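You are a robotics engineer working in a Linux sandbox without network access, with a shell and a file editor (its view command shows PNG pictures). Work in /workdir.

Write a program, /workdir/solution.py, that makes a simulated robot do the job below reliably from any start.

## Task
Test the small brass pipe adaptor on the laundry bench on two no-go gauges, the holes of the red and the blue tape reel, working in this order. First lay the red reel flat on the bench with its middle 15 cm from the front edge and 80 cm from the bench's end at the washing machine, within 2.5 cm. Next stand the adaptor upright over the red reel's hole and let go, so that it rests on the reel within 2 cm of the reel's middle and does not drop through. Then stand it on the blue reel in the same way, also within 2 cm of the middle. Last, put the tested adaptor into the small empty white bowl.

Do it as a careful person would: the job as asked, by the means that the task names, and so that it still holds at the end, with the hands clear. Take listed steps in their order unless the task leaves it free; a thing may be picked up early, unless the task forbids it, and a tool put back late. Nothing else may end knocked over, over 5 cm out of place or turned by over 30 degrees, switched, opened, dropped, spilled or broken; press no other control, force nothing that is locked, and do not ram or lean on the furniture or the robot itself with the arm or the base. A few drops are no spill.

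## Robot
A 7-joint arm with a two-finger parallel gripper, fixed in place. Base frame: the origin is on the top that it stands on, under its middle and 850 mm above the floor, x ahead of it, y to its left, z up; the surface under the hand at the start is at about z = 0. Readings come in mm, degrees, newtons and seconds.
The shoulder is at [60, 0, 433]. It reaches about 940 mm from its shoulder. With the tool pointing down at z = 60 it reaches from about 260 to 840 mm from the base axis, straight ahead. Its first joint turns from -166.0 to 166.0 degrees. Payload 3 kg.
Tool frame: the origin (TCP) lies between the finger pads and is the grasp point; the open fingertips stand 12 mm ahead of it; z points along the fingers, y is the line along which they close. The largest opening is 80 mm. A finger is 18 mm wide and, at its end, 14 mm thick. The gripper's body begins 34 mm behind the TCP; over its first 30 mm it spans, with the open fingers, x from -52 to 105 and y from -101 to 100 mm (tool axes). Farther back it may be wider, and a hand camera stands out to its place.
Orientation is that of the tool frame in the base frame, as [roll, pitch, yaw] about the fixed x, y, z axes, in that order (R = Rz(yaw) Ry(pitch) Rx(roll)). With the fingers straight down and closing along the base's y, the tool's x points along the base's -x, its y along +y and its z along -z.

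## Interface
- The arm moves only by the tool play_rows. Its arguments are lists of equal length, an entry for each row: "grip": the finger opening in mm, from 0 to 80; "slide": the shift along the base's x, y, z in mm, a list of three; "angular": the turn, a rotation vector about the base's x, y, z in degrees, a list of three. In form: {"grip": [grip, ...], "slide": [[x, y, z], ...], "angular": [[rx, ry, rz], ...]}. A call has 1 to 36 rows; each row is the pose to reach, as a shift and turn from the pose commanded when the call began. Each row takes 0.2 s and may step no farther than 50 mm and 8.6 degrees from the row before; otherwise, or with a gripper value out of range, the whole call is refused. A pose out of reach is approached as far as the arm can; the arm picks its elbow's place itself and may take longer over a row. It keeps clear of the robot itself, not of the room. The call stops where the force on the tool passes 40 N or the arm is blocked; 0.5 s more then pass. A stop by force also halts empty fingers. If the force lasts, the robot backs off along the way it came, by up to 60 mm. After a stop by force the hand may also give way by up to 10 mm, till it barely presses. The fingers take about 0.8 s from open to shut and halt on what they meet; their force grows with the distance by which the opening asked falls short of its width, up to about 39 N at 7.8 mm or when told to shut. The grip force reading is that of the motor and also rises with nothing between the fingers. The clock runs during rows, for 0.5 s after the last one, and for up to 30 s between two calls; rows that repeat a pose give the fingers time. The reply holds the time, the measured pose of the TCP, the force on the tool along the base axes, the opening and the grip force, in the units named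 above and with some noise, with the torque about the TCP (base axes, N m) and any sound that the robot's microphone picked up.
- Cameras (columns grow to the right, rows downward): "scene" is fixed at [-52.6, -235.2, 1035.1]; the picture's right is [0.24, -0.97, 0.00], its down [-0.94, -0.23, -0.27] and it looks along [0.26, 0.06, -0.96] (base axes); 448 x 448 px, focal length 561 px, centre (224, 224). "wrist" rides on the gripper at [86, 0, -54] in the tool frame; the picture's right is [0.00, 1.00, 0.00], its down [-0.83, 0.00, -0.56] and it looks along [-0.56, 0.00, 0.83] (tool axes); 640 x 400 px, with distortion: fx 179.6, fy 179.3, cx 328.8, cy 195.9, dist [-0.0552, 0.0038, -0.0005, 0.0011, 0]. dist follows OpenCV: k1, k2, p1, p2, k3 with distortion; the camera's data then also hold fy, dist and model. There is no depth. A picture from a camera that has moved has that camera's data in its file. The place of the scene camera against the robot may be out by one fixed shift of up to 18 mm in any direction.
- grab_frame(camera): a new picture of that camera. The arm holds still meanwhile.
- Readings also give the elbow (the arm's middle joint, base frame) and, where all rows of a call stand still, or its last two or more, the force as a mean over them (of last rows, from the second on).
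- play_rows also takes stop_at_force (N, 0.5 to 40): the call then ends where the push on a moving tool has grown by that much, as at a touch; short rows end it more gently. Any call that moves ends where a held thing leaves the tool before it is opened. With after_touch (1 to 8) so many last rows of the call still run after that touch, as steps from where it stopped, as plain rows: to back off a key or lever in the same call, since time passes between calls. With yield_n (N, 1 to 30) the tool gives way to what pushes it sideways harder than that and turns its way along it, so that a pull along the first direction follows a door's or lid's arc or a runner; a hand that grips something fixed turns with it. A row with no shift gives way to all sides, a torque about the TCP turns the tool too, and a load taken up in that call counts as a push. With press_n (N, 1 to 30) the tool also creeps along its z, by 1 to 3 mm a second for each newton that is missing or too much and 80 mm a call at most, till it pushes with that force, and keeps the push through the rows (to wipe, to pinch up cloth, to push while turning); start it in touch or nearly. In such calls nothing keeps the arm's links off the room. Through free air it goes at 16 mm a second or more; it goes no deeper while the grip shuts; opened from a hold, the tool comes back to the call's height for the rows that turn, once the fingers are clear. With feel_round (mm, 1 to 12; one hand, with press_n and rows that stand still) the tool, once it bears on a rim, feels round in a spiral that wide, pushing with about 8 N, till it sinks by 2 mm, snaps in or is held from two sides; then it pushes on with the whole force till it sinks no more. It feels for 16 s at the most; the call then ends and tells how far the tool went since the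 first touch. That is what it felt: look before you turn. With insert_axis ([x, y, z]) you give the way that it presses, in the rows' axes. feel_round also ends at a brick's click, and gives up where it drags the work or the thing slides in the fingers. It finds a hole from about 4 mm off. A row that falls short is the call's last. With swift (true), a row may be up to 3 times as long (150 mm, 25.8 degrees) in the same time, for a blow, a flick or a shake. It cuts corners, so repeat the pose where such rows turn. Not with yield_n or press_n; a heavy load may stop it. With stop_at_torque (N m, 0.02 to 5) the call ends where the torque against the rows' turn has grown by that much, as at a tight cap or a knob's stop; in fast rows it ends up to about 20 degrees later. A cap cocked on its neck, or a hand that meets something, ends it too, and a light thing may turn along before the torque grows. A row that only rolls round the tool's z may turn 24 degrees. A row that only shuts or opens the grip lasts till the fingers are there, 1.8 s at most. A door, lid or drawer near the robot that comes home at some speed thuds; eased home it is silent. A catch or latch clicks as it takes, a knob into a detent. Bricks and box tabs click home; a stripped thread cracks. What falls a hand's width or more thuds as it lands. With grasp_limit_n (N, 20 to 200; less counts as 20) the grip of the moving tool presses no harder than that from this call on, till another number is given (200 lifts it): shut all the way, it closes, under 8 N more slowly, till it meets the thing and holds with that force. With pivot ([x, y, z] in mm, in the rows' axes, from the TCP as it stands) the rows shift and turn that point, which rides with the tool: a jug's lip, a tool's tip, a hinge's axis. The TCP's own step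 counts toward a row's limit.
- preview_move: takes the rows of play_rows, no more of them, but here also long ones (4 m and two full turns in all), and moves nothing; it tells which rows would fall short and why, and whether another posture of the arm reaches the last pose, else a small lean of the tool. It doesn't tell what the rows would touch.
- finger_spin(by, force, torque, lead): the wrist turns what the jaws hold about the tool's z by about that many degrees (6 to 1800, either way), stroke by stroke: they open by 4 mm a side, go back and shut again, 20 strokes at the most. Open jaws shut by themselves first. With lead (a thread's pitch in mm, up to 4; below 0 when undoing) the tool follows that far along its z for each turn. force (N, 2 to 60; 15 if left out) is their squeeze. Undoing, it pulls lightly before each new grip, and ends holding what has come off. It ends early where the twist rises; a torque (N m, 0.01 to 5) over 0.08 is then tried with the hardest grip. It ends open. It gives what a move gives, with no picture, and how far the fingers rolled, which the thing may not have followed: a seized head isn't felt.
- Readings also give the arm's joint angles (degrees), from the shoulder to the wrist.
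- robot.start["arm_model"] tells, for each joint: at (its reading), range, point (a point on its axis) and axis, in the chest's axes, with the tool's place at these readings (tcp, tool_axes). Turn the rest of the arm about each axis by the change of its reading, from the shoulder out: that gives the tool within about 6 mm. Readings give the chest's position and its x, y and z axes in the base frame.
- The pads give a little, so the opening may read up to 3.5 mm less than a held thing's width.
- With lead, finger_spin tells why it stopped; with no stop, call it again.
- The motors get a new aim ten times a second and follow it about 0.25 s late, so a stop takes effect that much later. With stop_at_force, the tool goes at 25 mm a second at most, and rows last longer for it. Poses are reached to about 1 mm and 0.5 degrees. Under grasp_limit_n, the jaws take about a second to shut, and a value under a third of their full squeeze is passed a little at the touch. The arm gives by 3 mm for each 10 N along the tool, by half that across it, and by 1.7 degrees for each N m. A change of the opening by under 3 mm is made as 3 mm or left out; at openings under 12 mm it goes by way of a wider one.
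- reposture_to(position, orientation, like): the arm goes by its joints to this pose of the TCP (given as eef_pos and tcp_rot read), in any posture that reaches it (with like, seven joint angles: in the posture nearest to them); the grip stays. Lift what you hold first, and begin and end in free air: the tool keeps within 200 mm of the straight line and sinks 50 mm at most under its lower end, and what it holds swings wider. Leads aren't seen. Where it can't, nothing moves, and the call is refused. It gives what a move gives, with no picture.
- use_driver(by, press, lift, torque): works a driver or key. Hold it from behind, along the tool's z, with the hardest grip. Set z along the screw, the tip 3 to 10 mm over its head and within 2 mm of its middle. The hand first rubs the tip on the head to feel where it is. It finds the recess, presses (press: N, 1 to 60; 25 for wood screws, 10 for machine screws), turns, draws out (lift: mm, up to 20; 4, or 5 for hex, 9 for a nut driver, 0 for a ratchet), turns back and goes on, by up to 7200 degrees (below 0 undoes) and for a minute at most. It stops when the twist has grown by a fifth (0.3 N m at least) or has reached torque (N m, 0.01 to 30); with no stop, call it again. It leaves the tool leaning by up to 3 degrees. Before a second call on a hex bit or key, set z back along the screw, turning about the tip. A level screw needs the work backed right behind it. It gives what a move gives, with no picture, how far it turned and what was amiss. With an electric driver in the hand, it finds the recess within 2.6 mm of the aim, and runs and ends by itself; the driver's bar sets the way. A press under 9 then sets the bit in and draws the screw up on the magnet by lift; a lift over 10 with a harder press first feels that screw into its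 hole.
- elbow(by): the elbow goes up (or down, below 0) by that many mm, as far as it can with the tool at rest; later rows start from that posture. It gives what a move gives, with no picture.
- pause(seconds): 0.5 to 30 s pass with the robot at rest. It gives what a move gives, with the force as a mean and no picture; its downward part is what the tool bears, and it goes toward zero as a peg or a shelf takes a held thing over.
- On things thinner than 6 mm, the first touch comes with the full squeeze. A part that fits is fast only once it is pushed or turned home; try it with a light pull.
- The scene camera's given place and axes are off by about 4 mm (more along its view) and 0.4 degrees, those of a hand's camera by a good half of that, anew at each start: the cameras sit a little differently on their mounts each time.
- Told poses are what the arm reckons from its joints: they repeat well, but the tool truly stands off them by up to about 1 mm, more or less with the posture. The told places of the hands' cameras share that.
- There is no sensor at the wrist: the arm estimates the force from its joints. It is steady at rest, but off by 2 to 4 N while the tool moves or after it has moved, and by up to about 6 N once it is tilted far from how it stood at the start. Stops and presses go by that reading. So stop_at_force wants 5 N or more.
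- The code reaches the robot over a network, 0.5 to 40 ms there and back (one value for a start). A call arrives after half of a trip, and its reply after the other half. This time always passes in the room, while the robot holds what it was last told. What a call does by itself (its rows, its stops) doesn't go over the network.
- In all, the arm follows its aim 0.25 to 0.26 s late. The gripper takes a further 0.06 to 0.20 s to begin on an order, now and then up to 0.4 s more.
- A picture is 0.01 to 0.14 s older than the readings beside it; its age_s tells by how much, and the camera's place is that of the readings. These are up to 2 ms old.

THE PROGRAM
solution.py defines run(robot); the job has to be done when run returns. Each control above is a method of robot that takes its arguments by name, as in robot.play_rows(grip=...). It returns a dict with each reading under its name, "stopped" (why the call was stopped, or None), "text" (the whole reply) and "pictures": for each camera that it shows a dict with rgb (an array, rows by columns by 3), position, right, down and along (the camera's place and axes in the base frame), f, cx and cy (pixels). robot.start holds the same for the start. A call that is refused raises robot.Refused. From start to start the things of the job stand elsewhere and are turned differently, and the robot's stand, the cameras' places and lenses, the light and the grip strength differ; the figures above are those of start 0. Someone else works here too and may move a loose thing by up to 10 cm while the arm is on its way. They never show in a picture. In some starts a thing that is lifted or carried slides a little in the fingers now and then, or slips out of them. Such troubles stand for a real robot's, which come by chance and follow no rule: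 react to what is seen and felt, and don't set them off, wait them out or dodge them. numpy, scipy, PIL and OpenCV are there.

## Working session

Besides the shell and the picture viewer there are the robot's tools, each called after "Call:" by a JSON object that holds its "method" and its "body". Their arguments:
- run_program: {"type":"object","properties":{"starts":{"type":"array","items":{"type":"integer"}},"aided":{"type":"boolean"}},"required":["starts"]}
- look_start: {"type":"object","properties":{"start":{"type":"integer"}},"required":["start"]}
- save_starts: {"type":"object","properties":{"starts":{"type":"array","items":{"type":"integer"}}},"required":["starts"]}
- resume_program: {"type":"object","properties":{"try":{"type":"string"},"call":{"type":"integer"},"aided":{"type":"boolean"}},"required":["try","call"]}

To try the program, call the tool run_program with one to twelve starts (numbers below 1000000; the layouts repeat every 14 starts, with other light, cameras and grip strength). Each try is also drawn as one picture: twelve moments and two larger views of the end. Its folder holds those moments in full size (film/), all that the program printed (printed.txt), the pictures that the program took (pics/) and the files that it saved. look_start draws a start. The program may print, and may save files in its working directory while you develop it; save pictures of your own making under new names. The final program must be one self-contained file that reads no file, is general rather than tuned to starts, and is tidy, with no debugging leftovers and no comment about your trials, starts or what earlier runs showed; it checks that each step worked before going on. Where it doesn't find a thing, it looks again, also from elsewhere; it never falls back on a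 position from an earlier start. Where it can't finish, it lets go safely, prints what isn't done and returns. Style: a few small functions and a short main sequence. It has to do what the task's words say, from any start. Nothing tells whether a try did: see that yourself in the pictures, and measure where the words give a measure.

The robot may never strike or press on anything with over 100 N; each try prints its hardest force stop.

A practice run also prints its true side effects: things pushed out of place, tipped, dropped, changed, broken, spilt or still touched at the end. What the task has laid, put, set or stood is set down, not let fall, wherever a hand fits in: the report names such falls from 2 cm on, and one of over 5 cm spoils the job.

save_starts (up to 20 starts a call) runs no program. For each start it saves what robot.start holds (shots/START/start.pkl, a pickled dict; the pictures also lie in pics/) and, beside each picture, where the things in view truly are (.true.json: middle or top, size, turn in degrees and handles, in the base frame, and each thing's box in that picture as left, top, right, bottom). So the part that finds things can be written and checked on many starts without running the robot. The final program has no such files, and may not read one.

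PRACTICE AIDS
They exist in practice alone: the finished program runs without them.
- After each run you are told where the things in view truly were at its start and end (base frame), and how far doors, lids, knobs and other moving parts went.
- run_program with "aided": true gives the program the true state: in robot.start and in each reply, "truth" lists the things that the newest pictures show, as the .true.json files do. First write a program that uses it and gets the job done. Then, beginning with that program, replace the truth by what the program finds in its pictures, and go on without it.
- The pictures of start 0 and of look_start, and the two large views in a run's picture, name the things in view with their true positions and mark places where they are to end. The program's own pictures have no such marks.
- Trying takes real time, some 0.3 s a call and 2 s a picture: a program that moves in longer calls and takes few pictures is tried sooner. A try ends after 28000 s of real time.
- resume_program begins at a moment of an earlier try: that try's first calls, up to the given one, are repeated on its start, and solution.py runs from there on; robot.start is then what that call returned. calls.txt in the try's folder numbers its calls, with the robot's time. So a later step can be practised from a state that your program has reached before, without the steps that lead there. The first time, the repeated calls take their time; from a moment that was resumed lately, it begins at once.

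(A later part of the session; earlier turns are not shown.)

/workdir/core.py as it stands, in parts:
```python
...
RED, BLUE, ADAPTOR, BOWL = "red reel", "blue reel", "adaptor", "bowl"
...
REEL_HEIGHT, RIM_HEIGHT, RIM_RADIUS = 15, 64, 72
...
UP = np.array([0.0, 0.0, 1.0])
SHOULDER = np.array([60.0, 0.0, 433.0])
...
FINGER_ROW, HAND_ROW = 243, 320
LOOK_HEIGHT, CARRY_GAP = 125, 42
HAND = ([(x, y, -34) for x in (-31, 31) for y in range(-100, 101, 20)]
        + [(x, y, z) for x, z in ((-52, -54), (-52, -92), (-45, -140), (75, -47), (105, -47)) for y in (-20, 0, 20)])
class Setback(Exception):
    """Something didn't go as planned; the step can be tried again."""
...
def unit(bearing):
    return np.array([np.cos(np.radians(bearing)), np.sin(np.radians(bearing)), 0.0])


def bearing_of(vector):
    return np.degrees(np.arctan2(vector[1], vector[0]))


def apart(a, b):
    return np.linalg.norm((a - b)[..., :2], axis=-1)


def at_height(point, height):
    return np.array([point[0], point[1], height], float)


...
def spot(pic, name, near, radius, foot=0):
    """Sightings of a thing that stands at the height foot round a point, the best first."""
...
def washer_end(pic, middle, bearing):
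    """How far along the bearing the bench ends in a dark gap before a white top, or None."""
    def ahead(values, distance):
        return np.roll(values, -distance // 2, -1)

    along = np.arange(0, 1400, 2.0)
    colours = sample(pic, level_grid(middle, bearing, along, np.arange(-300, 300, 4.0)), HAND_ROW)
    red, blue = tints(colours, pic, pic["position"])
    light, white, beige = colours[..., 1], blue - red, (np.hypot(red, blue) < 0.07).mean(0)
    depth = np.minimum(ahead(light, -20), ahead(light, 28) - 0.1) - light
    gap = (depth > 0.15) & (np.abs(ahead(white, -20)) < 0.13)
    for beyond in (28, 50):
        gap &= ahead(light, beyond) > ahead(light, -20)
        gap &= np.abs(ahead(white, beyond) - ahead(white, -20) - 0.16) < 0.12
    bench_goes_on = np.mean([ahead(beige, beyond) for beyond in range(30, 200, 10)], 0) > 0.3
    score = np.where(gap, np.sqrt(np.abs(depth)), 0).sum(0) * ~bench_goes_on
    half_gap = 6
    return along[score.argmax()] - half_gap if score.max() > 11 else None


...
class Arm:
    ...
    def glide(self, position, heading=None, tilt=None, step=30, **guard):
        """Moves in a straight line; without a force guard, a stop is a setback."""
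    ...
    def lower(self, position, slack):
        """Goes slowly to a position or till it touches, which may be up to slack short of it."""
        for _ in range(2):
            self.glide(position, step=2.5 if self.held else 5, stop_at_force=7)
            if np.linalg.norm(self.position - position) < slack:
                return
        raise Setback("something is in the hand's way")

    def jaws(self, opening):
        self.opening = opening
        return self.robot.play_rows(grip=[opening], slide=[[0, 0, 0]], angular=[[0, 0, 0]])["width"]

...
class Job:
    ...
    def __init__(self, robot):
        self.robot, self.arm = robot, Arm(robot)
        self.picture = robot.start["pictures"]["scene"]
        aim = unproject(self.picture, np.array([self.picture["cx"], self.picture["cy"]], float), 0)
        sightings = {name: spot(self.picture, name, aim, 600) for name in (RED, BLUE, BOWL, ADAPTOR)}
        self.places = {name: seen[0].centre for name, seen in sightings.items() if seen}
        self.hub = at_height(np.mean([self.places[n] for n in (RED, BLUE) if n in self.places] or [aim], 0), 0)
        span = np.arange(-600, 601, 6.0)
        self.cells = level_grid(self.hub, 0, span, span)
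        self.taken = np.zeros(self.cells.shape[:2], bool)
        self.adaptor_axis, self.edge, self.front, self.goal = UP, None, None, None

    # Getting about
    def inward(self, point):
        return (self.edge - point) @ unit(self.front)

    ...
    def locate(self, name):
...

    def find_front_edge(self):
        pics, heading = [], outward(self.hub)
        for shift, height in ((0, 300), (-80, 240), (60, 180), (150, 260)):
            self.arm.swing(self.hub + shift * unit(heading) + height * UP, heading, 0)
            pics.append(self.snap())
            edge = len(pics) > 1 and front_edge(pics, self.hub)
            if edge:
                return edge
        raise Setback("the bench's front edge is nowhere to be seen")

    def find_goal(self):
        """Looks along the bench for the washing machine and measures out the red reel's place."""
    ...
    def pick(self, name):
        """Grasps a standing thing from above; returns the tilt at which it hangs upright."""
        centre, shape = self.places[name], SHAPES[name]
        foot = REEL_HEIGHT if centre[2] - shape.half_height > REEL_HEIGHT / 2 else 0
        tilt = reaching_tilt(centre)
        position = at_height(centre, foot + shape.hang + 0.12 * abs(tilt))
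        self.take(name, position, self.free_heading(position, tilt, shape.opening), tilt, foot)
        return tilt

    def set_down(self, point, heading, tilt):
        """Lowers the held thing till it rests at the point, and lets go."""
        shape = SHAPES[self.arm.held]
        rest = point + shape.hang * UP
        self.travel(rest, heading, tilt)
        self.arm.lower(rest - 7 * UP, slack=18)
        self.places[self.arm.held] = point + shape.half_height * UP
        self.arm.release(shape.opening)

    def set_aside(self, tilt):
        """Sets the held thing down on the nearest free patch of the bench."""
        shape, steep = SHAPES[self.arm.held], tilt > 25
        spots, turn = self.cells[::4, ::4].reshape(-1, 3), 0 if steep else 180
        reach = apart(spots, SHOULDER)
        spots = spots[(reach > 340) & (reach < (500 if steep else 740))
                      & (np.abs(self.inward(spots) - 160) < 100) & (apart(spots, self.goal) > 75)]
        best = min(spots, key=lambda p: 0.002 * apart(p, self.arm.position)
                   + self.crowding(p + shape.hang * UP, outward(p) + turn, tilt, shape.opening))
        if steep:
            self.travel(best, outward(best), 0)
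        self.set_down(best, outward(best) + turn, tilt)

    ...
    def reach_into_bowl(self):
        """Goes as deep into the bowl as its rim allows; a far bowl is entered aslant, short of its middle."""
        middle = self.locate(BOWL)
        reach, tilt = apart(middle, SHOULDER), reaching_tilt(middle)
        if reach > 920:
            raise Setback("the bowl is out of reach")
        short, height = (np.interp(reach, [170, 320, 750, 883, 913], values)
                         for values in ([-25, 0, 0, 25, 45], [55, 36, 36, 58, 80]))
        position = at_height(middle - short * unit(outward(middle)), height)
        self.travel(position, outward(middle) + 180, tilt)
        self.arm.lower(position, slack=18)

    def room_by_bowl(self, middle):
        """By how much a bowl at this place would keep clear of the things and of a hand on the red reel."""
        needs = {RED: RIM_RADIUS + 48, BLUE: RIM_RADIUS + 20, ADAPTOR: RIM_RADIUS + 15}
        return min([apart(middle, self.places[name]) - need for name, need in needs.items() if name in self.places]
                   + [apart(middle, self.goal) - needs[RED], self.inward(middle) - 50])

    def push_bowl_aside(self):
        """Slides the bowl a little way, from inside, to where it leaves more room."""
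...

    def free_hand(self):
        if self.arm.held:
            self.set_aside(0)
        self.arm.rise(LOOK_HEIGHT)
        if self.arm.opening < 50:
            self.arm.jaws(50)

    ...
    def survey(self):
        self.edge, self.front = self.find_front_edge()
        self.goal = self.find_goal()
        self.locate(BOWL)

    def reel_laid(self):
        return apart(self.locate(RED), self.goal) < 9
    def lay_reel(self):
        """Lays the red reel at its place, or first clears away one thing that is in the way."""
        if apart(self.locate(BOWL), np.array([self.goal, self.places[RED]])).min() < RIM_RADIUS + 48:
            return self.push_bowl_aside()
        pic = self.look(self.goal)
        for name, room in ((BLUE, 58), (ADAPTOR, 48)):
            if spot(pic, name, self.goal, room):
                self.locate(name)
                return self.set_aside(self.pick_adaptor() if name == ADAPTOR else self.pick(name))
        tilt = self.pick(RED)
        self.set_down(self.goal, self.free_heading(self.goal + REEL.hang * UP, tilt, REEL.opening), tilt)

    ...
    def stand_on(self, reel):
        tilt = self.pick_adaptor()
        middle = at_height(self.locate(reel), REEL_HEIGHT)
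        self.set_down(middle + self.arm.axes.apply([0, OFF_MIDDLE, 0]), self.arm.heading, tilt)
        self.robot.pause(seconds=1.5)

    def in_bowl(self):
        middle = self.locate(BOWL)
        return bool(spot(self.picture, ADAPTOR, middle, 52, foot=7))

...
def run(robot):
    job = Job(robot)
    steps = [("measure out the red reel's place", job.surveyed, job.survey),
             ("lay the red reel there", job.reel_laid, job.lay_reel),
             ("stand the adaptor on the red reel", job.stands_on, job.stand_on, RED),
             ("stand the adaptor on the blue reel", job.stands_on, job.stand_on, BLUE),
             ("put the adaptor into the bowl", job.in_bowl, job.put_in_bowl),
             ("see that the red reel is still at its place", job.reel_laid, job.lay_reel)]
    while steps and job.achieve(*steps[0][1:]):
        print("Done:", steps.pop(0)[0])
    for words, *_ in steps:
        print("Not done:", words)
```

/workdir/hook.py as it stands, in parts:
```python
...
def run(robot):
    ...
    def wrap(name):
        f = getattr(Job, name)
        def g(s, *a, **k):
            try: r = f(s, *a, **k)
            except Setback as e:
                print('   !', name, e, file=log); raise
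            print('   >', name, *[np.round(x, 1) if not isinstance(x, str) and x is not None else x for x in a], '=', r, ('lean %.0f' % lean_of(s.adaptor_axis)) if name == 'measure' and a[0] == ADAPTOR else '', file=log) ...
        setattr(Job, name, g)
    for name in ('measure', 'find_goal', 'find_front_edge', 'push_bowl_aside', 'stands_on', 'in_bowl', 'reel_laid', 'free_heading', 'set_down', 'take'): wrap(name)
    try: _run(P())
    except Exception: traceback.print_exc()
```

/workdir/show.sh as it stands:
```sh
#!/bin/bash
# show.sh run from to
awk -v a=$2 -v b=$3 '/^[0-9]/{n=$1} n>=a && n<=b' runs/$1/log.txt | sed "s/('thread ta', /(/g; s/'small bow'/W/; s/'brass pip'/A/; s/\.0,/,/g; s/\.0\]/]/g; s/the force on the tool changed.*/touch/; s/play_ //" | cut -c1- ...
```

```bash
cd /workdir && python3 ana.py 013; ./show.sh 013_start8 11 62; cat runs/012_start8/printed.txt | head -5; ls runs/012_start8
```

```text
013_start4 edge@2 goal@3 [! take the adaptor has been moved] off 7.8 z32 off 9.2 z32 | lean 3/0 3/0 2/0 2/0 2/0 2/0 2/0 | xy<3.0 z 0.5..2.0 | q3<7
013_start5 edge@2 goal@3 off 7.8 z32 off 9.2 z32 | lean 2/0 2/0 3/0 1/0 1/0 | xy<1.7 z -0.6..0.8 | q3<9
013_start6 edge@2 goal@3 off 9.4 z32 off 9.2 z32 | lean 1/0 4/0 3/0 3/0 3/0 | xy<1.5 z 2.7..4.3 | q3<9
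013_start7 edge@2 goal@3 off 7.8 z32 off 10.3 z32 | lean 2/0 3/0 5/0 1/0 1/0 | xy<1.1 z -3.1..-1.9 | q3<10
013_start8 edge@2 goal@3 miss:bowl off 6.7 z32 off 7.8 z32 | lean 1/0 3/0 3/0 4/0 3/0 | xy<4.3 z -7.1..-5.2 | q3<11
013_start9 edge@2 goal@3 off 10.0 z32 off 10.4 z32 | lean 1/0 2/0 2/0 2/0 3/0 | xy<3.5 z -6.6..-4.5 | q3<10
013_start11 edge@2 goal@3 off 9.9 z32 off 10.0 z32 | lean 1/0 3/0 3/0 2/0 2/0 | xy<3.0 z -0.5..1.2 | q3<7
013_start12 edge@2 goal@3 off 8.5 z32 off 9.2 z32 | lean 3/0 3/0 3/0 2/0 2/0 | xy<1.5 z -1.3..-0.5 | q3<9
013_start13 edge@2 goal@3 off 9.2 z32 off 10.3 z32 | lean 2/0 2/0 3/0 3/0 3/0 | xy<2.2 z -1.5..0.5 | q3<10
11 t 15.4 [-6.8, -353.9, 124.8] [-179.7, 0, -100.7] w 80.0 F [2.1, -0.2, -0.9] q3 0.6 
12 pic wrist [([29, -646, 8], 0), (A, [-8, -562, 17], 0), ([63, -569, 8], 0), (W, [-11, -408, 33], 0)]
   > measure bowl [ -12.9 -388.7   64. ] = [  -8.9 -408.7   64. ] 
13 t 17.9 [24, -606.1, 125] [-179.9, 0, -93.7] w 80.0 F [2.3, -2, -0.9] q3 0.1 
14 pic wrist [([29, -646, 8], 0), (A, [-8, -562, 17], 0), ([63, -569, 8], 0), (W, [-11, -408, 33], 0)]
   > measure red reel [  21.7 -641.5    7.5] = [  32.3 -645.7    7.5] 
   > reel_laid = False 
15 t 20.3 [-3.2, -374.1, 125] [-180, 0, -99.5] w 80.0 F [2.6, 0, -0.1] q3 -0.7 
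16 pic wrist [([29, -646, 8], 0), (A, [-8, -562, 17], 0), ([63, -569, 8], 0), (W, [-11, -408, 33], 0)]
   > measure bowl [  -8.9 -408.7   64. ] = [  -6.9 -408.7   64. ] 
17 t 21.6 [-3.2, -374.2, 124.9] [-180, 0, -99.5] w 0.0 F [2.5, 0.1, -0.1] q3 -0.7 
18 t 22.5 [-2, -374, 124.9] [-180, 0, -99.5] w 0.0 F [1.9, -0.1, -0.1] q3 -0.7 
19 pic wrist [([29, -646, 8], 0), (A, [-8, -562, 17], 0), ([63, -569, 8], 0), (W, [-11, -408, 33], 0)]
   > measure bowl [  -6.9 -408.7   64. ] = [  -6.9 -408.7   64. ] 
20 t 23.6 [-7.3, -409, 124.7] [-180, 0, -99.5] w 0.0 F [0.6, -1.4, -1.2] q3 -0.8 
21 t 27.9 [-7.5, -409.3, 35.7] [-180, 0, -99.5] w 0.0 F [2, -0.2, -0.2] q3 0.1 
22 t 31.9 [-26.3, -336.3, 36.1] [-180, 0, -99.5] w 0.0 F [0.1, -1.3, -0.9] q3 -1.2 
23 t 32.8 [-20.6, -355.5, 35.8] [-180, 0, -99.5] w 0.0 F [0.9, 0.3, -1.2] q3 -0.9 
   > push_bowl_aside = None 
24 t 34.1 [-21.4, -355.1, 125.2] [-180, 0, -99.5] w 0.0 F [0.2, 0.1, -0.4] q3 -0.4 
25 t 35.4 [-21.4, -355.1, 125.1] [-180, 0, -99.5] w 49.9 F [0.4, 0.1, -0.5] q3 -0.4 
26 t 37.9 [33.6, -611.3, 124.3] [179.9, 0.3, -92.3] w 49.9 F [-0.1, 0.2, -1.8] q3 0.3 
27 pic wrist [([29, -646, 8], 0), (A, [-8, -562, 17], 0), ([63, -569, 8], 0), (W, [-22, -376, 33], 0)]
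   > measure red reel [  32.3 -645.7    7.5] = [  32.3 -645.7    7.5] 
   > reel_laid = False 
28 t 40.6 [-10.6, -333.8, 124.9] [179.9, 0, -102] w 49.9 F [2.1, 0.1, -0.3] q3 -0.4 
29 pic wrist [([29, -646, 8], 0), (A, [-8, -562, 17], 0), ([63, -569, 8], 0), (W, [-22, -376, 33], 0)]
   > measure bowl [ -17.8 -368.1   64. ] = [ -19.8 -378.1   64. ] 
30 t 41.9 [-10.6, -333.8, 124.8] [179.9, 0.1, -102] w 0.0 F [2.1, 0.2, -0.2] q3 -0.4 
31 t 42.9 [-13.2, -344, 124.6] [179.9, 0.1, -102] w 0.0 F [1.1, -0.1, -0.5] q3 -0.4 
32 pic wrist [([29, -646, 8], 0), (A, [-8, -562, 17], 0), ([63, -569, 8], 0), (W, [-22, -376, 33], 0)]
   > measure bowl [ -19.8 -378.1   64. ] = [ -19.8 -378.1   64. ] 
33 t 44.0 [-20.3, -377.7, 124.5] [179.9, 0.1, -102] w 0.0 F [1.2, -0.4, -1.2] q3 -1.2 
34 t 48.3 [-20.1, -378.1, 35.8] [179.9, 0.1, -102] w 0.0 F [0.9, -0.1, -0.2] q3 0.0 
35 t 51.8 [-37.6, -310.4, 36.5] [179.9, 0.1, -102] w 0.0 F [1.7, -0.6, -0.3] q3 -1.7 
36 t 52.7 [-32.5, -330.1, 36.4] [179.9, 0.1, -102] w 0.0 F [0.4, -1.2, 0.6] q3 -1.4 
   > push_bowl_aside = None 
37 t 54.0 [-32.4, -329.7, 124.7] [179.9, 0, -102] w 0.0 F [1.2, -0.2, 0.1] q3 -0.5 
38 t 55.1 [-32.4, -329.7, 124.6] [179.9, 0.1, -102] w 50.6 F [1.3, -0.1, 0] q3 -0.5 
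39 t 57.9 [33.9, -611, 124.9] [179.8, 0, -92.4] w 50.6 F [0.4, 0.3, -0.9] q3 1.0 
40 pic wrist [([29, -646, 8], 0), (A, [-8, -562, 17], 0), ([63, -569, 8], 0), (W, [-32, -349, 33], 0)]
   > measure red reel [  32.3 -645.7    7.5] = [  32.9 -646.     7.5] 
   > reel_laid = False 
41 t 60.8 [-20.1, -308.1, 125.1] [179.9, 0.3, -104.3] w 50.6 F [1.1, -1.3, -1] q3 -0.5 
42 pic wrist [([29, -646, 8], 0), (A, [-8, -562, 17], 0), ([63, -569, 8], 0), (W, [-32, -349, 33], 0)]
   > measure bowl [ -29.3 -342.7   64. ] = [ -29.3 -350.7   64. ] 
43 t 62.6 [8, -435.4, 125.3] [179.9, -0.2, -96.9] w 50.6 F [1.3, -0.4, -1.2] q3 0.1 
44 pic wrist [([29, -646, 8], 0), (A, [-8, -562, 17], 0), ([63, -569, 8], 0), (W, [-32, -349, 33], 0)]
   > free_heading [  32.9 -646.    14. ] 0.0 80 = 87.5962426848281 
45 t 65.0 [33.1, -646.6, 124.9] [179.9, 0.2, -92.6] w 50.6 F [1, 1.8, 0.8] q3 0.7 
46 t 66.0 [33, -646.5, 124.8] [179.9, 0.2, -92.6] w 80.0 F [1, 1.8, 0.8] q3 0.7 
47 t 67.3 [33.2, -645.4, 54.1] [179.9, 0.2, -92.6] w 80.0 F [1, -1.7, -1.2] q3 0.9 
48 pic wrist [([29, -646, 8], 0), (A, [-8, -562, 17], 0), ([63, -569, 8], 0), (W, [-32, -349, 33], 0)]
49 t 68.3 [32.3, -647.8, 54.2] [179.9, 0.2, -92.6] w 80.0 F [0.1, -1.4, -1] q3 0.9 
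50 t 70.6 [32.5, -647.7, 14] [179.9, 0.1, -92.6] w 80.0 F [1.1, -0.5, -1.3] q3 1.0 
51 t 72.2 [32.5, -647.7, 14.1] [179.9, 0.1, -92.6] w 52.5 F [1.2, -0.7, -1.2] q3 0.9 
   > take red reel [  32.9 -646.    14. ] 87.6 0.0 0 = None 
   > free_heading [   3.7 -470.5   14. ] 0.0 80 = 93.18179115888638 
52 t 73.5 [32.5, -647.5, 95.8] [179.9, 0.1, -92.6] w 52.5 F [0.6, -0.5, -0.2] q3 1.6 
53 t 75.5 [4.1, -470.2, 96.4] [179.9, 0.2, -86.8] w 52.5 F [0.3, -1.7, -0.3] q3 1.6 
54 t 82.9 [3.4, -471.3, 14.1] [179.9, 0.1, -86.7] w 52.5 F [1.6, -1, 0.8] q3 0.4 stopped in row 35: touch
55 t 84.0 [3.6, -470.4, 14.3] [179.9, 0.1, -86.8] w 79.7 F [1.7, -1.4, 1.2] q3 0.4 
56 t 85.3 [3.7, -470.3, 44.2] [179.9, 0.1, -86.7] w 79.7 F [2.8, -1.2, -1.2] q3 1.0 
57 t 86.6 [3.7, -470.1, 125.1] [179.9, 0.1, -86.8] w 79.7 F [0.3, -0.6, 0] q3 3.8 
   > set_down [   3.7 -470.5    0. ] 93.2 0.0 = None 
58 t 87.7 [8.5, -434.8, 124.5] [179.9, 0, -96.9] w 79.7 F [-0.1, -0.2, 0.2] q3 1.9 
59 pic wrist [([3, -470, 8], 0), (A, [-8, -562, 17], 0), ([63, -569, 8], 0), (W, [-32, -349, 33], 0)]
   > measure red reel [   3.7 -470.5    7.5] = [   6.2 -469.5    7.5] 
   > reel_laid = True 
60 t 89.5 [-87.1, -525.6, 125] [-179.9, -0.2, -105.8] w 79.7 F [1.6, 0.2, -1.1] q3 0.2 
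61 pic wrist [([3, -470, 8], 0), (A, [-8, -562, 17], 0), ([63, -569, 8], 0), (W, [-32, -349, 33], 0)]
62 t 91.2 [61.3, -546.2, 124.8] [-179.9, -0.1, -90.1] w 79.7 F [0.3, -0.3, -0.7] q3 4.1 
Done: measure out the red reel's place
Setback: something is in the hand's way
Setback: something is in the hand's way
Setback: something is in the hand's way
Setback: something is in the hand's way
calls.txt
film
film.png
log.txt
pics
printed.txt
solution.py
```

```bash
cd /workdir && ./show.sh 013_start4 30 52
```

```text
30 t 46.0 [451, 448.3, 124.6] [180, 0.1, 49] w 80.0 F [-0.8, -2, -0.1] q3 2.4 
31 pic wrist [([434, 432, 8], 0), (A, [388, 511, 17], 0), ([433, 320, 8], 0), (W, [570, 533, 33], 0)]
32 t 47.7 [326.8, 532.2, 124.5] [179.9, 0.1, 63.3] w 80.0 F [0.3, -0.7, 0.7] q3 5.6 
33 pic wrist [([434, 432, 8], 0), (A, [388, 511, 17], 0), ([433, 320, 8], 0), (W, [570, 533, 33], 0)]
   > measure adaptor [400.4 507.1  17. ] = [386.5 509.   18.2] lean 3
   > stands_on red reel = False 
   > free_heading [386.5 509.   35.5] 0.0 50 = 227.32383172103246 
34 t 49.4 [386.1, 508.9, 124.4] [-179.9, 0.1, 47.7] w 80.0 F [-0.1, -0.2, -0.5] q3 1.8 
35 t 50.5 [385.9, 509, 124.4] [-180, 0.1, 47.2] w 50.0 F [0.5, -0.1, -1.3] q3 1.7 
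36 t 51.7 [386.6, 508.6, 75] [-180, 0.1, 47.2] w 50.0 F [0.5, 0.8, 0.9] q3 2.0 
37 pic wrist [([434, 432, 8], 0), (A, [333, 493, 17], 0), ([433, 320, 8], 0), (W, [570, 533, 33], 0)]
   ! take the adaptor has been moved
38 t 52.9 [386.1, 508.9, 125] [-179.9, 0, 47.2] w 50.0 F [0.9, -0.1, 0.3] q3 1.7 
39 t 54.2 [438.5, 451.7, 124.4] [-180, 0, 50.1] w 50.0 F [-0.5, -0.7, 0] q3 2.6 
40 pic wrist [([434, 432, 8], 0), (A, [323, 490, 17], 0), ([433, 320, 8], 0), (W, [570, 533, 33], 0)]
41 t 56.0 [311.9, 532.5, 124.7] [179.8, 0, 64.6] w 50.0 F [1, 2.1, 0.3] q3 5.9 
42 pic wrist [([434, 432, 8], 0), (A, [323, 490, 17], 0), ([433, 320, 8], 0), (W, [570, 533, 33], 0)]
   > measure adaptor [386.5 509.   18.2] = [321.8 487.3  17.5] lean 3
43 t 57.7 [377.9, 433.8, 125.2] [179.7, -0.1, 53.9] w 50.0 F [0.8, -0.8, -0.5] q3 3.0 
44 pic wrist [([434, 432, 8], 0), (A, [323, 490, 17], 0), ([433, 320, 8], 0), (W, [570, 533, 33], 0)]
45 t 59.5 [245.6, 504.9, 124.8] [-180, 0, 70.1] w 50.0 F [1.6, 0.1, 0.5] q3 6.4 
46 pic wrist [([434, 432, 8], 0), (A, [323, 490, 17], 0), ([433, 320, 8], 0), (W, [570, 533, 33], 0)]
   > measure adaptor [321.8 487.3  17.5] = [322.1 487.4  18.5] lean 2
   > stands_on red reel = False 
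   > free_heading [322.1 487.4  35.5] 0.0 50 = 241.72588300179797 
47 t 61.1 [321.8, 487.2, 124.5] [-179.9, 0.1, 61.9] w 50.0 F [0.5, 0.8, 1.6] q3 5.7 
48 t 61.9 [321.5, 487.2, 124.6] [-179.9, 0.1, 61.9] w 50.0 F [0.6, 0.9, 1.6] q3 5.7 
49 t 63.0 [321.5, 486.9, 75.3] [-179.9, 0.1, 62] w 50.0 F [0.2, 0.5, 1.4] q3 3.8 
50 pic wrist [([434, 432, 8], 0), (A, [323, 490, 17], 0), ([433, 320, 8], 0), (W, [570, 533, 33], 0)]
51 t 64.0 [321.5, 486.9, 75.4] [-179.9, 0.1, 62] w 50.0 F [0.1, 0.4, 1.4] q3 3.8 
52 t 66.4 [321.6, 486, 35.3] [-179.9, 0.1, 62] w 50.0 F [0.4, 1.1, 0.4] q3 3.3 
```

```bash
cd /workdir && python3 - <<'EOF'
s = open('core.py').read()
def rep(a, b):
    global s
    assert s.count(a) == 1, (s.count(a), a)
    s = s.replace(a, b)

a = s.index('    def room_by_bowl(self'); b = s.index('    def free_hand(self):')
s = s[:a] + '''    def slide_bowl(self, target):
        """Pushes the bowl from inside, with shut fingers, till its middle is at the target."""
        self.arm.jaws(0)
        self.reach_into_bowl()
        way, play = unit(bearing_of(target - self.places[BOWL])), 39
        self.arm.glide(self.arm.position + (apart(target, self.places[BOWL]) + play) * way, step=5, stop_at_force=15)
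        self.arm.glide(self.arm.position - 20 * way)
        self.places[BOWL] = at_height(target, RIM_HEIGHT)

    def clear_bowl_away(self):
        """Slides the bowl to the nearest place that leaves room for the hand on the red reel."""
        if self.bowl_home is None:
            self.bowl_home = self.places[BOWL]
        spots = self.free_spots(250, 870)
        for name, room in ((RED, BOWL_ROOM + 15), (BLUE, RIM_RADIUS + 30), (ADAPTOR, RIM_RADIUS + 25)):
            spots = spots[apart(spots, self.places.get(name, self.goal)) > room]
        self.slide_bowl(min(spots, key=lambda p: apart(p, self.places[BOWL]) + 9 * max(BOWL_ROOM + 15 - apart(p, self.goal), 0)))

''' + s[b:]
rep('''LOOK_HEIGHT, CARRY_GAP = 125, 42
''', '''LOOK_HEIGHT, CARRY_GAP, BOWL_ROOM = 125, 42, 122
''')
rep('''        self.adaptor_axis, self.edge, self.front, self.goal = UP, None, None, None
''', '''        self.adaptor_axis = UP
        self.edge = self.front = self.goal = self.bowl_home = None
''')
rep('''        spots, turn = self.cells[::4, ::4].reshape(-1, 3), 0 if steep else 180
        reach = apart(spots, SHOULDER)
        spots = spots[(reach > 340) & (reach < (500 if steep else 740))
                      & (np.abs(self.inward(spots) - 160) < 100) & (apart(spots, self.goal) > 75)]
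''', '''        spots, turn = (self.spots(340, 500), 0) if steep else (self.spots(340, 740), 180)
''')
rep('''    def set_aside(self, tilt):
''', '''    def spots(self, nearest, farthest):
        """Points on the bench's front part, clear of the red reel's place, within these reaches."""
        spots = self.cells[::3, ::3].reshape(-1, 3)
        reach = apart(spots, SHOULDER)
        return spots[(reach > nearest) & (reach < farthest)
                     & (np.abs(self.inward(spots) - 160) < 100) & (apart(spots, self.goal) > 75)]

    def set_aside(self, tilt):
''')
rep('self.free_spots(250, 870)', 'self.spots(250, 870)')
rep('''        if apart(self.locate(BOWL), np.array([self.goal, self.places[RED]])).min() < RIM_RADIUS + 48:
            return self.push_bowl_aside()
''', '''        if apart(self.locate_at_rest(BOWL), np.array([self.goal, self.places[RED]])).min() < BOWL_ROOM:
            return self.clear_bowl_away()
''')
rep('''        self.goal = self.find_goal()
        self.locate(BOWL)
''', '''        self.goal = self.find_goal()
        if BOWL not in self.places:
            self.locate(BOWL)
''')
rep('''    def find_front_edge(self):
''', '''    def locate_at_rest(self, name):
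        """Locates a thing till two looks in a row agree."""
        centre = self.locate(name)
        for _ in range(3):
            self.robot.pause(seconds=1)
            before, centre = centre, self.locate(name)
            if apart(before, centre) < 5:
                return centre
        raise Setback(f"the {name} doesn't stay still")

    def find_front_edge(self):
''')
rep('middle = at_height(self.locate(reel), REEL_HEIGHT)', 'middle = at_height(self.locate_at_rest(reel), REEL_HEIGHT)')
rep('''        middle = self.locate(BOWL)
        reach, tilt''', '''        middle = self.locate_at_rest(BOWL)
        reach, tilt''')
rep('''        foot = REEL_HEIGHT if centre[2] - shape.half_height > REEL_HEIGHT / 2 else 0
''', '''        on_reel = name == ADAPTOR and any(spot(self.picture, reel, centre, 27) for reel in (RED, BLUE))
        foot = REEL_HEIGHT if on_reel else 0
''')
rep('''    def in_bowl(self):
''', '''    def bowl_at_home(self):
        return self.bowl_home is None or apart(self.locate(BOWL), self.bowl_home) < 42

    def return_bowl(self):
        self.slide_bowl(self.bowl_home + 30 * unit(bearing_of(self.places[BOWL] - self.bowl_home)))

    def in_bowl(self):
''')
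rep('''             ("put the adaptor into the bowl"''', '''             ("leave the bowl about where it stood", job.bowl_at_home, job.return_bowl),
             ("put the adaptor into the bowl"''')
# touch required
rep('''        """Goes slowly to a position or till it touches, which may be up to slack short of it."""
        for _ in range(2):
            self.glide(position, step=2.5 if self.held else 5, stop_at_force=7)
            if np.linalg.norm(self.position - position) < slack:
                return
''', '''        """Goes slowly to a position, or to a touch up to slack short of it; tells whether it touched."""
        for _ in range(2):
            reached = self.glide(position, step=2.5 if self.held else 5, stop_at_force=7)
            if np.linalg.norm(self.position - position) < slack:
                return not reached
''')
rep('''        self.arm.lower(rest - 7 * UP, slack=18)
''', '''        if not self.arm.lower(rest - 10 * UP, slack=21):
            raise Setback(f"there is nothing under the {self.arm.held}")
''')
rep('half_gap = 6', 'half_gap = 8')
open('core.py', 'w').write(s)
h = open('hook.py').read().replace("'push_bowl_aside', ", "'slide_bowl', ")
open('hook.py', 'w').write(h)
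EOF
cat core.py hook.py > solution.py; grep -c "" core.py; grep -h "stopped in row" runs/013_*/log.txt | awk '{print}' | sed 's/.*stopped in row/row/' | cut -c1-60 | sort | uniq -c | sort -rn | head -20; grep -h -B1 "set_down" runs/013_start5/log.txt | head -3; grep -h "stopped in row" runs/013_*/log.txt | awk '{print $7}' | tr -d ']' | sort -n | tr '\n' ' '
```

```text
678
     10 row 14: the force on the tool changed by as much as was aske
      7 row 13: the force on the tool changed by as much as was aske
      6 row 20: the force on the tool changed by as much as was aske
      2 row 19: the force on the tool changed by as much as was aske
      1 row 35: the force on the tool changed by as much as was aske
      1 row 34: the force on the tool changed by as much as was aske
      1 row 33: the force on the tool changed by as much as was aske
      1 row 30: the force on the tool changed by as much as was aske
28 play_ t 42.5 [433.9, 430.1, 124.8] [180.0, 0.1, 49.0] w 80.0 F [-0.1, -0.2, 0.7] q3 4.2 
   > set_down [434.2 430.3   0. ] 229.0 0.0 = None 
--
13.7 13.8 13.9 14.0 14.0 14.1 14.3 14.4 14.5 39.5 39.5 49.9 50.1 50.1 50.2 50.2 50.2 50.3 50.3 50.4 50.4 50.4 50.5 50.5 50.5 50.5 50.7 50.7 50.9 
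```

```bash
cd /workdir && python3 - <<'EOF'
s = open('core.py').read()
def rep(a, b):
    global s
    assert s.count(a) == 1, (s.count(a), a)
    s = s.replace(a, b)
rep('''        """Goes slowly to a position, or to a touch up to slack short of it; tells whether it touched."""
        for _ in range(2):
            reached = self.glide(position, step=2.5 if self.held else 5, stop_at_force=7)
            if np.linalg.norm(self.position - position) < slack:
                return not reached
''', '''        """Goes slowly to a position or till it touches, which may be up to slack short of it."""
        for _ in range(2):
            self.glide(position, step=2.5 if self.held else 5, stop_at_force=7)
            if np.linalg.norm(self.position - position) < slack:
                return
''')
rep('''        if not self.arm.lower(rest - 10 * UP, slack=21):
            raise Setback(f"there is nothing under the {self.arm.held}")
''', '''        self.arm.lower(at_height(rest, 7), slack=rest[2] + 5)
''')
rep('"""Lowers the held thing till it rests at the point, and lets go."""', '"""Lowers the held thing over the point till it touches down, and lets go."""')
open('core.py', 'w').write(s)
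EOF
cat core.py hook.py > solution.py
```

```text
(no output)
```

Call:
{"method": "run_program", "body": {"starts": [8,16,18,19,21,22], "aided": true}}

```text
start 8: the program ran to its end; ended at 184 s after 144 calls; force stops 0; side effects: none; picture: runs/014_start8/film.png
truly, at the start (base frame, mm): thread tape reel middle [29.0, -646.0, 8.0], turned 80.0 degrees; laundry bench top [220.0, -505.0, 0.0], turned -90.0 degrees; brass pipe fitting middle [-8.0, -562.0, 17.0], turned 33.0 degrees; thread tape reel middle [63.0, -569.0, 8.0], turned -89.0 degrees; small bowl middle [24.0, -342.0, 33.0], turned 9.0 degrees
truly, at the end (base frame, mm): thread tape reel middle [2.0, -468.0, 8.0], turned 84.0 degrees; laundry bench top [220.0, -505.0, 0.0], turned -90.0 degrees; brass pipe fitting middle [24.0, -344.0, 21.0], turned 46.0 degrees; thread tape reel middle [64.0, -568.0, 8.0], turned -89.0 degrees; small bowl middle [24.0, -342.0, 33.0], turned 9.0 degrees; finger ring middle [150.0, -360.0, 4.0], turned -90.0 degrees; rechargeable battery middle [175.0, -456.0, 7.0], turned -90.0 degrees; rechargeable battery middle [160.0, -536.0, 7.0], turned -90.0 degrees; bangle middle [180.0, -280.0, 4.0], turned -90.0 degrees; stain brush middle [165.0, -630.0, 17.0], turned -82.0 degrees; left charger spring contact middle [297.0, -506.0, 23.0], slid to -0.0 (shut 0.0, open 4.0); right charger spring contact middle [297.0, -554.0, 23.0], slid to -0.0 (shut 0.0, open 4.0); battery charger middle [330.0, -530.0, 16.0], turned -90.0 degrees; olive soap bar middle [170.0, -740.0, 15.0], turned -96.0 degrees; right arm of the reading glasses middle [181.0, -129.0, 15.0], turned to -0.0 degrees (shut 0.0, open 92.0); reading glasses middle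 [175.0, -130.0, 8.0], turned -86.0 degrees
truly, parts that move: left charger spring contact slides from 0 (shut) to 4 (open) mm: -0 at the start, -0 to -0 on the way, -0 at the end; ultrasonic bath lid turns from 0 (shut) to 105 (open) degrees: -0 at the start, -0 to -0 on the way, -0 at the end; right charger spring contact slides from 0 (shut) to 4 (open) mm: -0 at the start, -0 to -0 on the way, -0 at the end; dosing scale tare button slides from 0 (shut) to 2 (open) mm: -0 at the start, -0 to -0 on the way, -0 at the end; right arm of the reading glasses turns from 0 (shut) to 92 (open) degrees: -0 at the start, -0 to -0 on the way, -0 at the end; left arm of the reading glasses turns from 0 (shut) to 92 (open) degrees: -0 at the start, -0 to -0 on the way, -0 at the end; ultrasonic start button slides from 0 (shut) to 3 (open) mm: -0 at the start, -0 to -0 on the way, -0 at the end; top mending drawer slides from 0 (shut) to 430 (open) mm: 0 at the start, 0 to 0 on the way, 0 at the end
Done: measure out the red reel's place
Done: lay the red reel there
Done: stand the adaptor on the red reel
Done: stand the adaptor on the blue reel
Done: leave the bowl about where it stood
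Setback: the bowl doesn't stay still
Done: put the adaptor into the bowl
Done: see that the red reel is still at its place

start 16: the program ran to its end; ended at 139 s after 113 calls; force stops 0; side effects: none; picture: runs/014_start16/film.png
truly, at the start (base frame, mm): thread tape reel middle [324.0, 337.0, 8.0], turned -127.0 degrees; laundry bench top [576.0, 265.0, 0.0], turned -135.0 degrees; brass pipe fitting middle [341.0, 503.0, 17.0], turned -105.0 degrees; thread tape reel middle [431.0, 347.0, 8.0], turned -135.0 degrees; small bowl middle [509.0, 604.0, 33.0], turned -164.0 degrees; stain brush middle [449.0, 216.0, 17.0], turned -127.0 degrees; battery charger middle [636.0, 170.0, 16.0], turned -135.0 degrees; rechargeable battery middle [512.0, 286.0, 7.0], turned -135.0 degrees; olive soap bar middle [375.0, 134.0, 15.0], turned -141.0 degrees; battery charger plug middle [769.0, -48.0, 210.0], turned -135.0 degrees; rechargeable battery middle [579.0, 332.0, 7.0], turned -135.0 degrees; dosing cup middle [304.0, 35.0, 49.0], turned -135.0 degrees; dosing scale tare button middle [431.0, -56.0, 19.0], slid to -0.0 (shut 0.0, open 2.0); dosing scale middle [530.0, -78.0, 9.0], turned -135.0 degrees; battery charger cord middle [745.0, 12.0, 44.0]; finger ring middle [629.0, 417.0, 4.0], turned -135.0 degrees
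truly, at the end (base frame, mm): thread tape reel middle [440.0, 442.0, 8.0], turned -139.0 degrees; laundry bench top [576.0, 265.0, 0.0], turned -135.0 degrees; brass pipe fitting middle [510.0, 606.0, 21.0], turned -150.0 degrees; thread tape reel middle [431.0, 347.0, 8.0], turned -135.0 degrees; small bowl middle [509.0, 604.0, 33.0], turned -164.0 degrees; rechargeable battery middle [512.0, 286.0, 7.0], turned -135.0 degrees; rechargeable battery middle [579.0, 332.0, 7.0], turned -135.0 degrees; stain brush middle [449.0, 216.0, 17.0], turned -127.0 degrees; finger ring middle [629.0, 417.0, 4.0], turned -135.0 degrees; olive soap bar middle [375.0, 134.0, 15.0], turned -141.0 degrees; left charger spring contact middle [630.0, 210.0, 23.0], slid to -0.0 (shut 0.0, open 4.0); right charger spring contact middle [596.0, 176.0, 23.0], slid to -0.0 (shut 0.0, open 4.0); bangle middle [707.0, 453.0, 4.0], turned -135.0 degrees; battery charger middle [636.0, 170.0, 16.0], turned -135.0 degrees; dosing cup middle [304.0, 35.0, 49.0], turned -135.0 degrees; reading glasses middle [810.0, 562.0, 8.0], turned -131.0 degrees
truly, parts that move: dosing scale tare button slides from 0 (shut) to 2 (open) mm: -0 at the start, -0 to -0 on the way, -0 at the end; right charger spring contact slides from 0 (shut) to 4 (open) mm: -0 at the start, -0 to -0 on the way, -0 at the end; right arm of the reading glasses turns from 0 (shut) to 92 (open) degrees: -0 at the start, -0 to -0 on the way, -0 at the end; ultrasonic bath lid turns from 0 (shut) to 105 (open) degrees: -0 at the start, -0 to -0 on the way, -0 at the end; left arm of the reading glasses turns from 0 (shut) to 92 (open) degrees: -0 at the start, -0 to -0 on the way, -0 at the end; left charger spring contact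 slides from 0 (shut) to 4 (open) mm: -0 at the start, -0 to -0 on the way, -0 at the end; top mending drawer slides from 0 (shut) to 430 (open) mm: 0 at the start, 0 to 0 on the way, 0 at the end
Done: measure out the red reel's place
Done: lay the red reel there
Done: stand the adaptor on the red reel
Done: stand the adaptor on the blue reel
Done: leave the bowl about where it stood
Done: put the adaptor into the bowl
Done: see that the red reel is still at its place

start 18: the program ran to its end; ended at 144 s after 111 calls; force stops 0; side effects: none; picture: runs/014_start18/film.png
truly, at the start (base frame, mm): thread tape reel middle [325.0, 285.0, 8.0], turned 179.0 degrees; laundry bench top [576.0, 265.0, 0.0], turned -135.0 degrees; brass pipe fitting middle [388.0, 511.0, 17.0], turned -102.0 degrees; thread tape reel middle [433.0, 320.0, 8.0], turned 89.0 degrees; small bowl middle [570.0, 533.0, 33.0], turned -60.0 degrees
truly, at the end (base frame, mm): thread tape reel middle [440.0, 436.0, 8.0], turned 21.0 degrees; laundry bench top [576.0, 265.0, 0.0], turned -135.0 degrees; brass pipe fitting middle [570.0, 535.0, 21.0], turned -141.0 degrees; thread tape reel middle [433.0, 320.0, 8.0], turned 89.0 degrees; small bowl middle [570.0, 533.0, 33.0], turned -59.0 degrees; rechargeable battery middle [512.0, 286.0, 7.0], turned -135.0 degrees; rechargeable battery middle [579.0, 332.0, 7.0], turned -135.0 degrees; stain brush middle [449.0, 216.0, 17.0], turned -127.0 degrees; finger ring middle [629.0, 417.0, 4.0], turned -135.0 degrees; olive soap bar middle [375.0, 134.0, 15.0], turned -141.0 degrees; left charger spring contact middle [630.0, 210.0, 23.0], slid to -0.0 (shut 0.0, open 4.0); right charger spring contact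 middle [596.0, 176.0, 23.0], slid to -0.0 (shut 0.0, open 4.0); bangle middle [707.0, 453.0, 4.0], turned -135.0 degrees; battery charger middle [636.0, 170.0, 16.0], turned -135.0 degrees; dosing cup middle [304.0, 35.0, 49.0], turned -135.0 degrees; reading glasses middle [810.0, 562.0, 8.0], turned -131.0 degrees
truly, parts that move: dosing scale tare button slides from 0 (shut) to 2 (open) mm: -0 at the start, -0 to -0 on the way, -0 at the end; right charger spring contact slides from 0 (shut) to 4 (open) mm: -0 at the start, -0 to -0 on the way, -0 at the end; washing liquid dispenser pump slides from 0 (shut) to 13 (open) mm: -0 at the start, -0 to -0 on the way, -0 at the end; ultrasonic bath lid turns from 0 (shut) to 105 (open) degrees: -0 at the start, -0 to -0 on the way, -0 at the end; left charger spring contact slides from 0 (shut) to 4 (open) mm: -0 at the start, -0 to -0 on the way, -0 at the end; top mending drawer slides from 0 (shut) to 430 (open) mm: 0 at the start, 0 to 0 on the way, 0 at the end
Done: measure out the red reel's place
Done: lay the red reel there
Done: stand the adaptor on the red reel
Done: stand the adaptor on the blue reel
Done: leave the bowl about where it stood
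Done: put the adaptor into the bowl
Done: see that the red reel is still at its place

start 19: the program ran to its end; ended at 221 s after 187 calls; force stops 0; side effects: none; picture: runs/014_start19/film.png
truly, at the start (base frame, mm): thread tape reel middle [359.0, 378.0, 8.0], turned -36.0 degrees; laundry bench top [576.0, 265.0, 0.0], turned -135.0 degrees; brass pipe fitting middle [491.0, 538.0, 17.0], turned -171.0 degrees; thread tape reel middle [436.0, 323.0, 8.0], turned 122.0 degrees; small bowl middle [561.0, 647.0, 33.0], turned -165.0 degrees
truly, at the end (base frame, mm): thread tape reel middle [428.0, 439.0, 8.0], turned -11.0 degrees; laundry bench top [576.0, 265.0, 0.0], turned -135.0 degrees; brass pipe fitting middle [491.0, 538.0, 17.0], turned -171.0 degrees; thread tape reel middle [436.0, 323.0, 8.0], turned 122.0 degrees; small bowl middle [588.0, 568.0, 33.0], turned -165.0 degrees; finger ring middle [629.0, 417.0, 4.0], turned -135.0 degrees; rechargeable battery middle [579.0, 332.0, 7.0], turned -135.0 degrees; rechargeable battery middle [512.0, 286.0, 7.0], turned -135.0 degrees; bangle middle [707.0, 453.0, 4.0], turned -135.0 degrees; stain brush middle [449.0, 216.0, 17.0], turned -127.0 degrees; reading glasses middle [810.0, 562.0, 8.0], turned -131.0 degrees; right arm of the reading glasses middle [814.0, 558.0, 15.0], turned to -0.0 degrees (shut 0.0, open 92.0); left arm of the reading glasses middle [814.0, 558.0, 9.0], turned to -0.0 degrees (shut 0.0, open 92.0); left charger spring contact middle [630.0, 210.0, 23.0], slid to -0.0 (shut 0.0, open 4.0); right charger spring contact middle [596.0, 176.0, 23.0], slid to -0.0 (shut 0.0, open 4.0); olive soap bar middle [375.0, 134.0, 15.0], turned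 -141.0 degrees
truly, parts that move: dosing scale tare button slides from 0 (shut) to 2 (open) mm: -0 at the start, -0 to -0 on the way, -0 at the end; right charger spring contact slides from 0 (shut) to 4 (open) mm: -0 at the start, -0 to -0 on the way, -0 at the end; right arm of the reading glasses turns from 0 (shut) to 92 (open) degrees: -0 at the start, -0 to -0 on the way, -0 at the end; left arm of the reading glasses turns from 0 (shut) to 92 (open) degrees: -0 at the start, -0 to -0 on the way, -0 at the end; ultrasonic start button slides from 0 (shut) to 3 (open) mm: -0 at the start, -0 to -0 on the way, -0 at the end; ultrasonic bath lid turns from 0 (shut) to 105 (open) degrees: -0 at the start, -0 to -0 on the way, -0 at the end; left charger spring contact slides from 0 (shut) to 4 (open) mm: -0 at the start, -0 to -0 on the way, -0 at the end; hand washer crank turns from 0 (shut) to 360 (open) degrees: 0 at the start, 0 to 0 on the way, 0 at the end
Done: measure out the red reel's place
Done: lay the red reel there
Setback: the adaptor has been moved
Setback: the adaptor has been moved
Setback: the adaptor is nowhere to be seen
Setback: the adaptor has been moved
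Setback: the adaptor has been moved
Setback: the adaptor is nowhere to be seen
Setback: the adaptor is nowhere to be seen
Not done: stand the adaptor on the red reel
Not done: stand the adaptor on the blue reel
Not done: leave the bowl about where it stood
Not done: put the adaptor into the bowl
Not done: see that the red reel is still at its place

start 21: the program ran to its end; ended at 136 s after 111 calls; force stops 0; side effects: none; picture: runs/014_start21/film.png
truly, at the start (base frame, mm): thread tape reel middle [330.0, 327.0, 8.0], turned 142.0 degrees; laundry bench top [576.0, 265.0, 0.0], turned -135.0 degrees; brass pipe fitting middle [365.0, 513.0, 17.0], turned 90.0 degrees; thread tape reel middle [438.0, 328.0, 8.0], turned 128.0 degrees; small bowl middle [575.0, 606.0, 33.0], turned -143.0 degrees; stain brush middle [449.0, 216.0, 17.0], turned -127.0 degrees; rechargeable battery middle [512.0, 286.0, 7.0], turned -135.0 degrees; rechargeable battery middle [579.0, 332.0, 7.0], turned -135.0 degrees; olive soap bar middle [375.0, 134.0, 15.0], turned -141.0 degrees; finger ring middle [629.0, 417.0, 4.0], turned -135.0 degrees; battery charger middle [636.0, 170.0, 16.0], turned -135.0 degrees; bangle middle [707.0, 453.0, 4.0], turned -135.0 degrees; dosing cup middle [304.0, 35.0, 49.0], turned -135.0 degrees
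truly, at the end (base frame, mm): thread tape reel middle [440.0, 440.0, 8.0], turned 152.0 degrees; laundry bench top [576.0, 265.0, 0.0], turned -135.0 degrees; brass pipe fitting middle [575.0, 605.0, 21.0], turned 41.0 degrees; thread tape reel middle [439.0, 328.0, 8.0], turned 128.0 degrees; small bowl middle [575.0, 606.0, 33.0], turned -143.0 degrees; rechargeable battery middle [512.0, 286.0, 7.0], turned -135.0 degrees; rechargeable battery middle [579.0, 332.0, 7.0], turned -135.0 degrees; stain brush middle [449.0, 216.0, 17.0], turned -127.0 degrees; finger ring middle [629.0, 417.0, 4.0], turned -135.0 degrees; olive soap bar middle [375.0, 134.0, 15.0], turned -141.0 degrees; left charger spring contact middle [630.0, 210.0, 23.0], slid to -0.0 (shut 0.0, open 4.0); right charger spring contact middle [596.0, 176.0, 23.0], slid to -0.0 (shut 0.0, open 4.0); bangle middle [707.0, 453.0, 4.0], turned -135.0 degrees; battery charger middle [636.0, 170.0, 16.0], turned -135.0 degrees; dosing cup middle [304.0, 35.0, 49.0], turned -135.0 degrees; reading glasses middle [810.0, 562.0, 8.0], turned -131.0 degrees
truly, parts that move: dosing scale tare button slides from 0 (shut) to 2 (open) mm: -0 at the start, -0 to -0 on the way, -0 at the end; washing liquid dispenser pump slides from 0 (shut) to 13 (open) mm: -0 at the start, -0 to -0 on the way, -0 at the end; right charger spring contact slides from 0 (shut) to 4 (open) mm: -0 at the start, -0 to -0 on the way, -0 at the end; right arm of the reading glasses turns from 0 (shut) to 92 (open) degrees: -0 at the start, -0 to -0 on the way, -0 at the end; left arm of the reading glasses turns from 0 (shut) to 92 (open) degrees: -0 at the start, -0 to -0 on the way, -0 at the end; ultrasonic start button slides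 from 0 (shut) to 3 (open) mm: -0 at the start, -0 to -0 on the way, -0 at the end; ultrasonic bath lid turns from 0 (shut) to 105 (open) degrees: -0 at the start, -0 to -0 on the way, -0 at the end; left charger spring contact slides from 0 (shut) to 4 (open) mm: -0 at the start, -0 to -0 on the way, -0 at the end
Done: measure out the red reel's place
Done: lay the red reel there
Done: stand the adaptor on the red reel
Done: stand the adaptor on the blue reel
Done: leave the bowl about where it stood
Done: put the adaptor into the bowl
Done: see that the red reel is still at its place

start 22: the program ran to its end; ended at 138 s after 109 calls; force stops 0; side effects: none; picture: runs/014_start22/film.png
truly, at the start (base frame, mm): thread tape reel middle [29.0, -646.0, 8.0], turned 80.0 degrees; laundry bench top [220.0, -505.0, 0.0], turned -90.0 degrees; brass pipe fitting middle [-8.0, -562.0, 17.0], turned 33.0 degrees; thread tape reel middle [63.0, -569.0, 8.0], turned -89.0 degrees; small bowl middle [24.0, -342.0, 33.0], turned 9.0 degrees
truly, at the end (base frame, mm): thread tape reel middle [2.0, -481.0, 8.0], turned 95.0 degrees; laundry bench top [220.0, -505.0, 0.0], turned -90.0 degrees; brass pipe fitting middle [21.0, -341.0, 21.0], turned 34.0 degrees; thread tape reel middle [62.0, -569.0, 8.0], turned -89.0 degrees; small bowl middle [24.0, -342.0, 33.0], turned 9.0 degrees; finger ring middle [150.0, -360.0, 4.0], turned -90.0 degrees; rechargeable battery middle [175.0, -456.0, 7.0], turned -90.0 degrees; rechargeable battery middle [160.0, -536.0, 7.0], turned -90.0 degrees; stain brush middle [165.0, -630.0, 17.0], turned -82.0 degrees; bangle middle [180.0, -280.0, 4.0], turned -90.0 degrees; left charger spring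 contact middle [297.0, -506.0, 23.0], slid to -0.0 (shut 0.0, open 4.0); right charger spring contact middle [297.0, -554.0, 23.0], slid to -0.0 (shut 0.0, open 4.0); olive soap bar middle [170.0, -740.0, 15.0], turned -96.0 degrees; battery charger middle [330.0, -530.0, 16.0], turned -90.0 degrees; right arm of the reading glasses middle [181.0, -129.0, 15.0], turned to -0.0 degrees (shut 0.0, open 92.0); reading glasses middle [175.0, -130.0, 8.0], turned -86.0 degrees
truly, parts that move: right charger spring contact slides from 0 (shut) to 4 (open) mm: -0 at the start, -0 to -0 on the way, -0 at the end; left charger spring contact slides from 0 (shut) to 4 (open) mm: -0 at the start, -0 to -0 on the way, -0 at the end; ultrasonic bath lid turns from 0 (shut) to 105 (open) degrees: -0 at the start, -0 to -0 on the way, -0 at the end; dosing scale tare button slides from 0 (shut) to 2 (open) mm: -0 at the start, -0 to -0 on the way, -0 at the end; right arm of the reading glasses turns from 0 (shut) to 92 (open) degrees: -0 at the start, -0 to -0 on the way, -0 at the end; left arm of the reading glasses turns from 0 (shut) to 92 (open) degrees: -0 at the start, -0 to -0 on the way, -0 at the end; ultrasonic start button slides from 0 (shut) to 3 (open) mm: -0 at the start, -0 to -0 on the way, -0 at the end
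Done: measure out the red reel's place
Done: lay the red reel there
Done: stand the adaptor on the red reel
Done: stand the adaptor on the blue reel
Done: leave the bowl about where it stood
Done: put the adaptor into the bowl
Done: see that the red reel is still at its place
```

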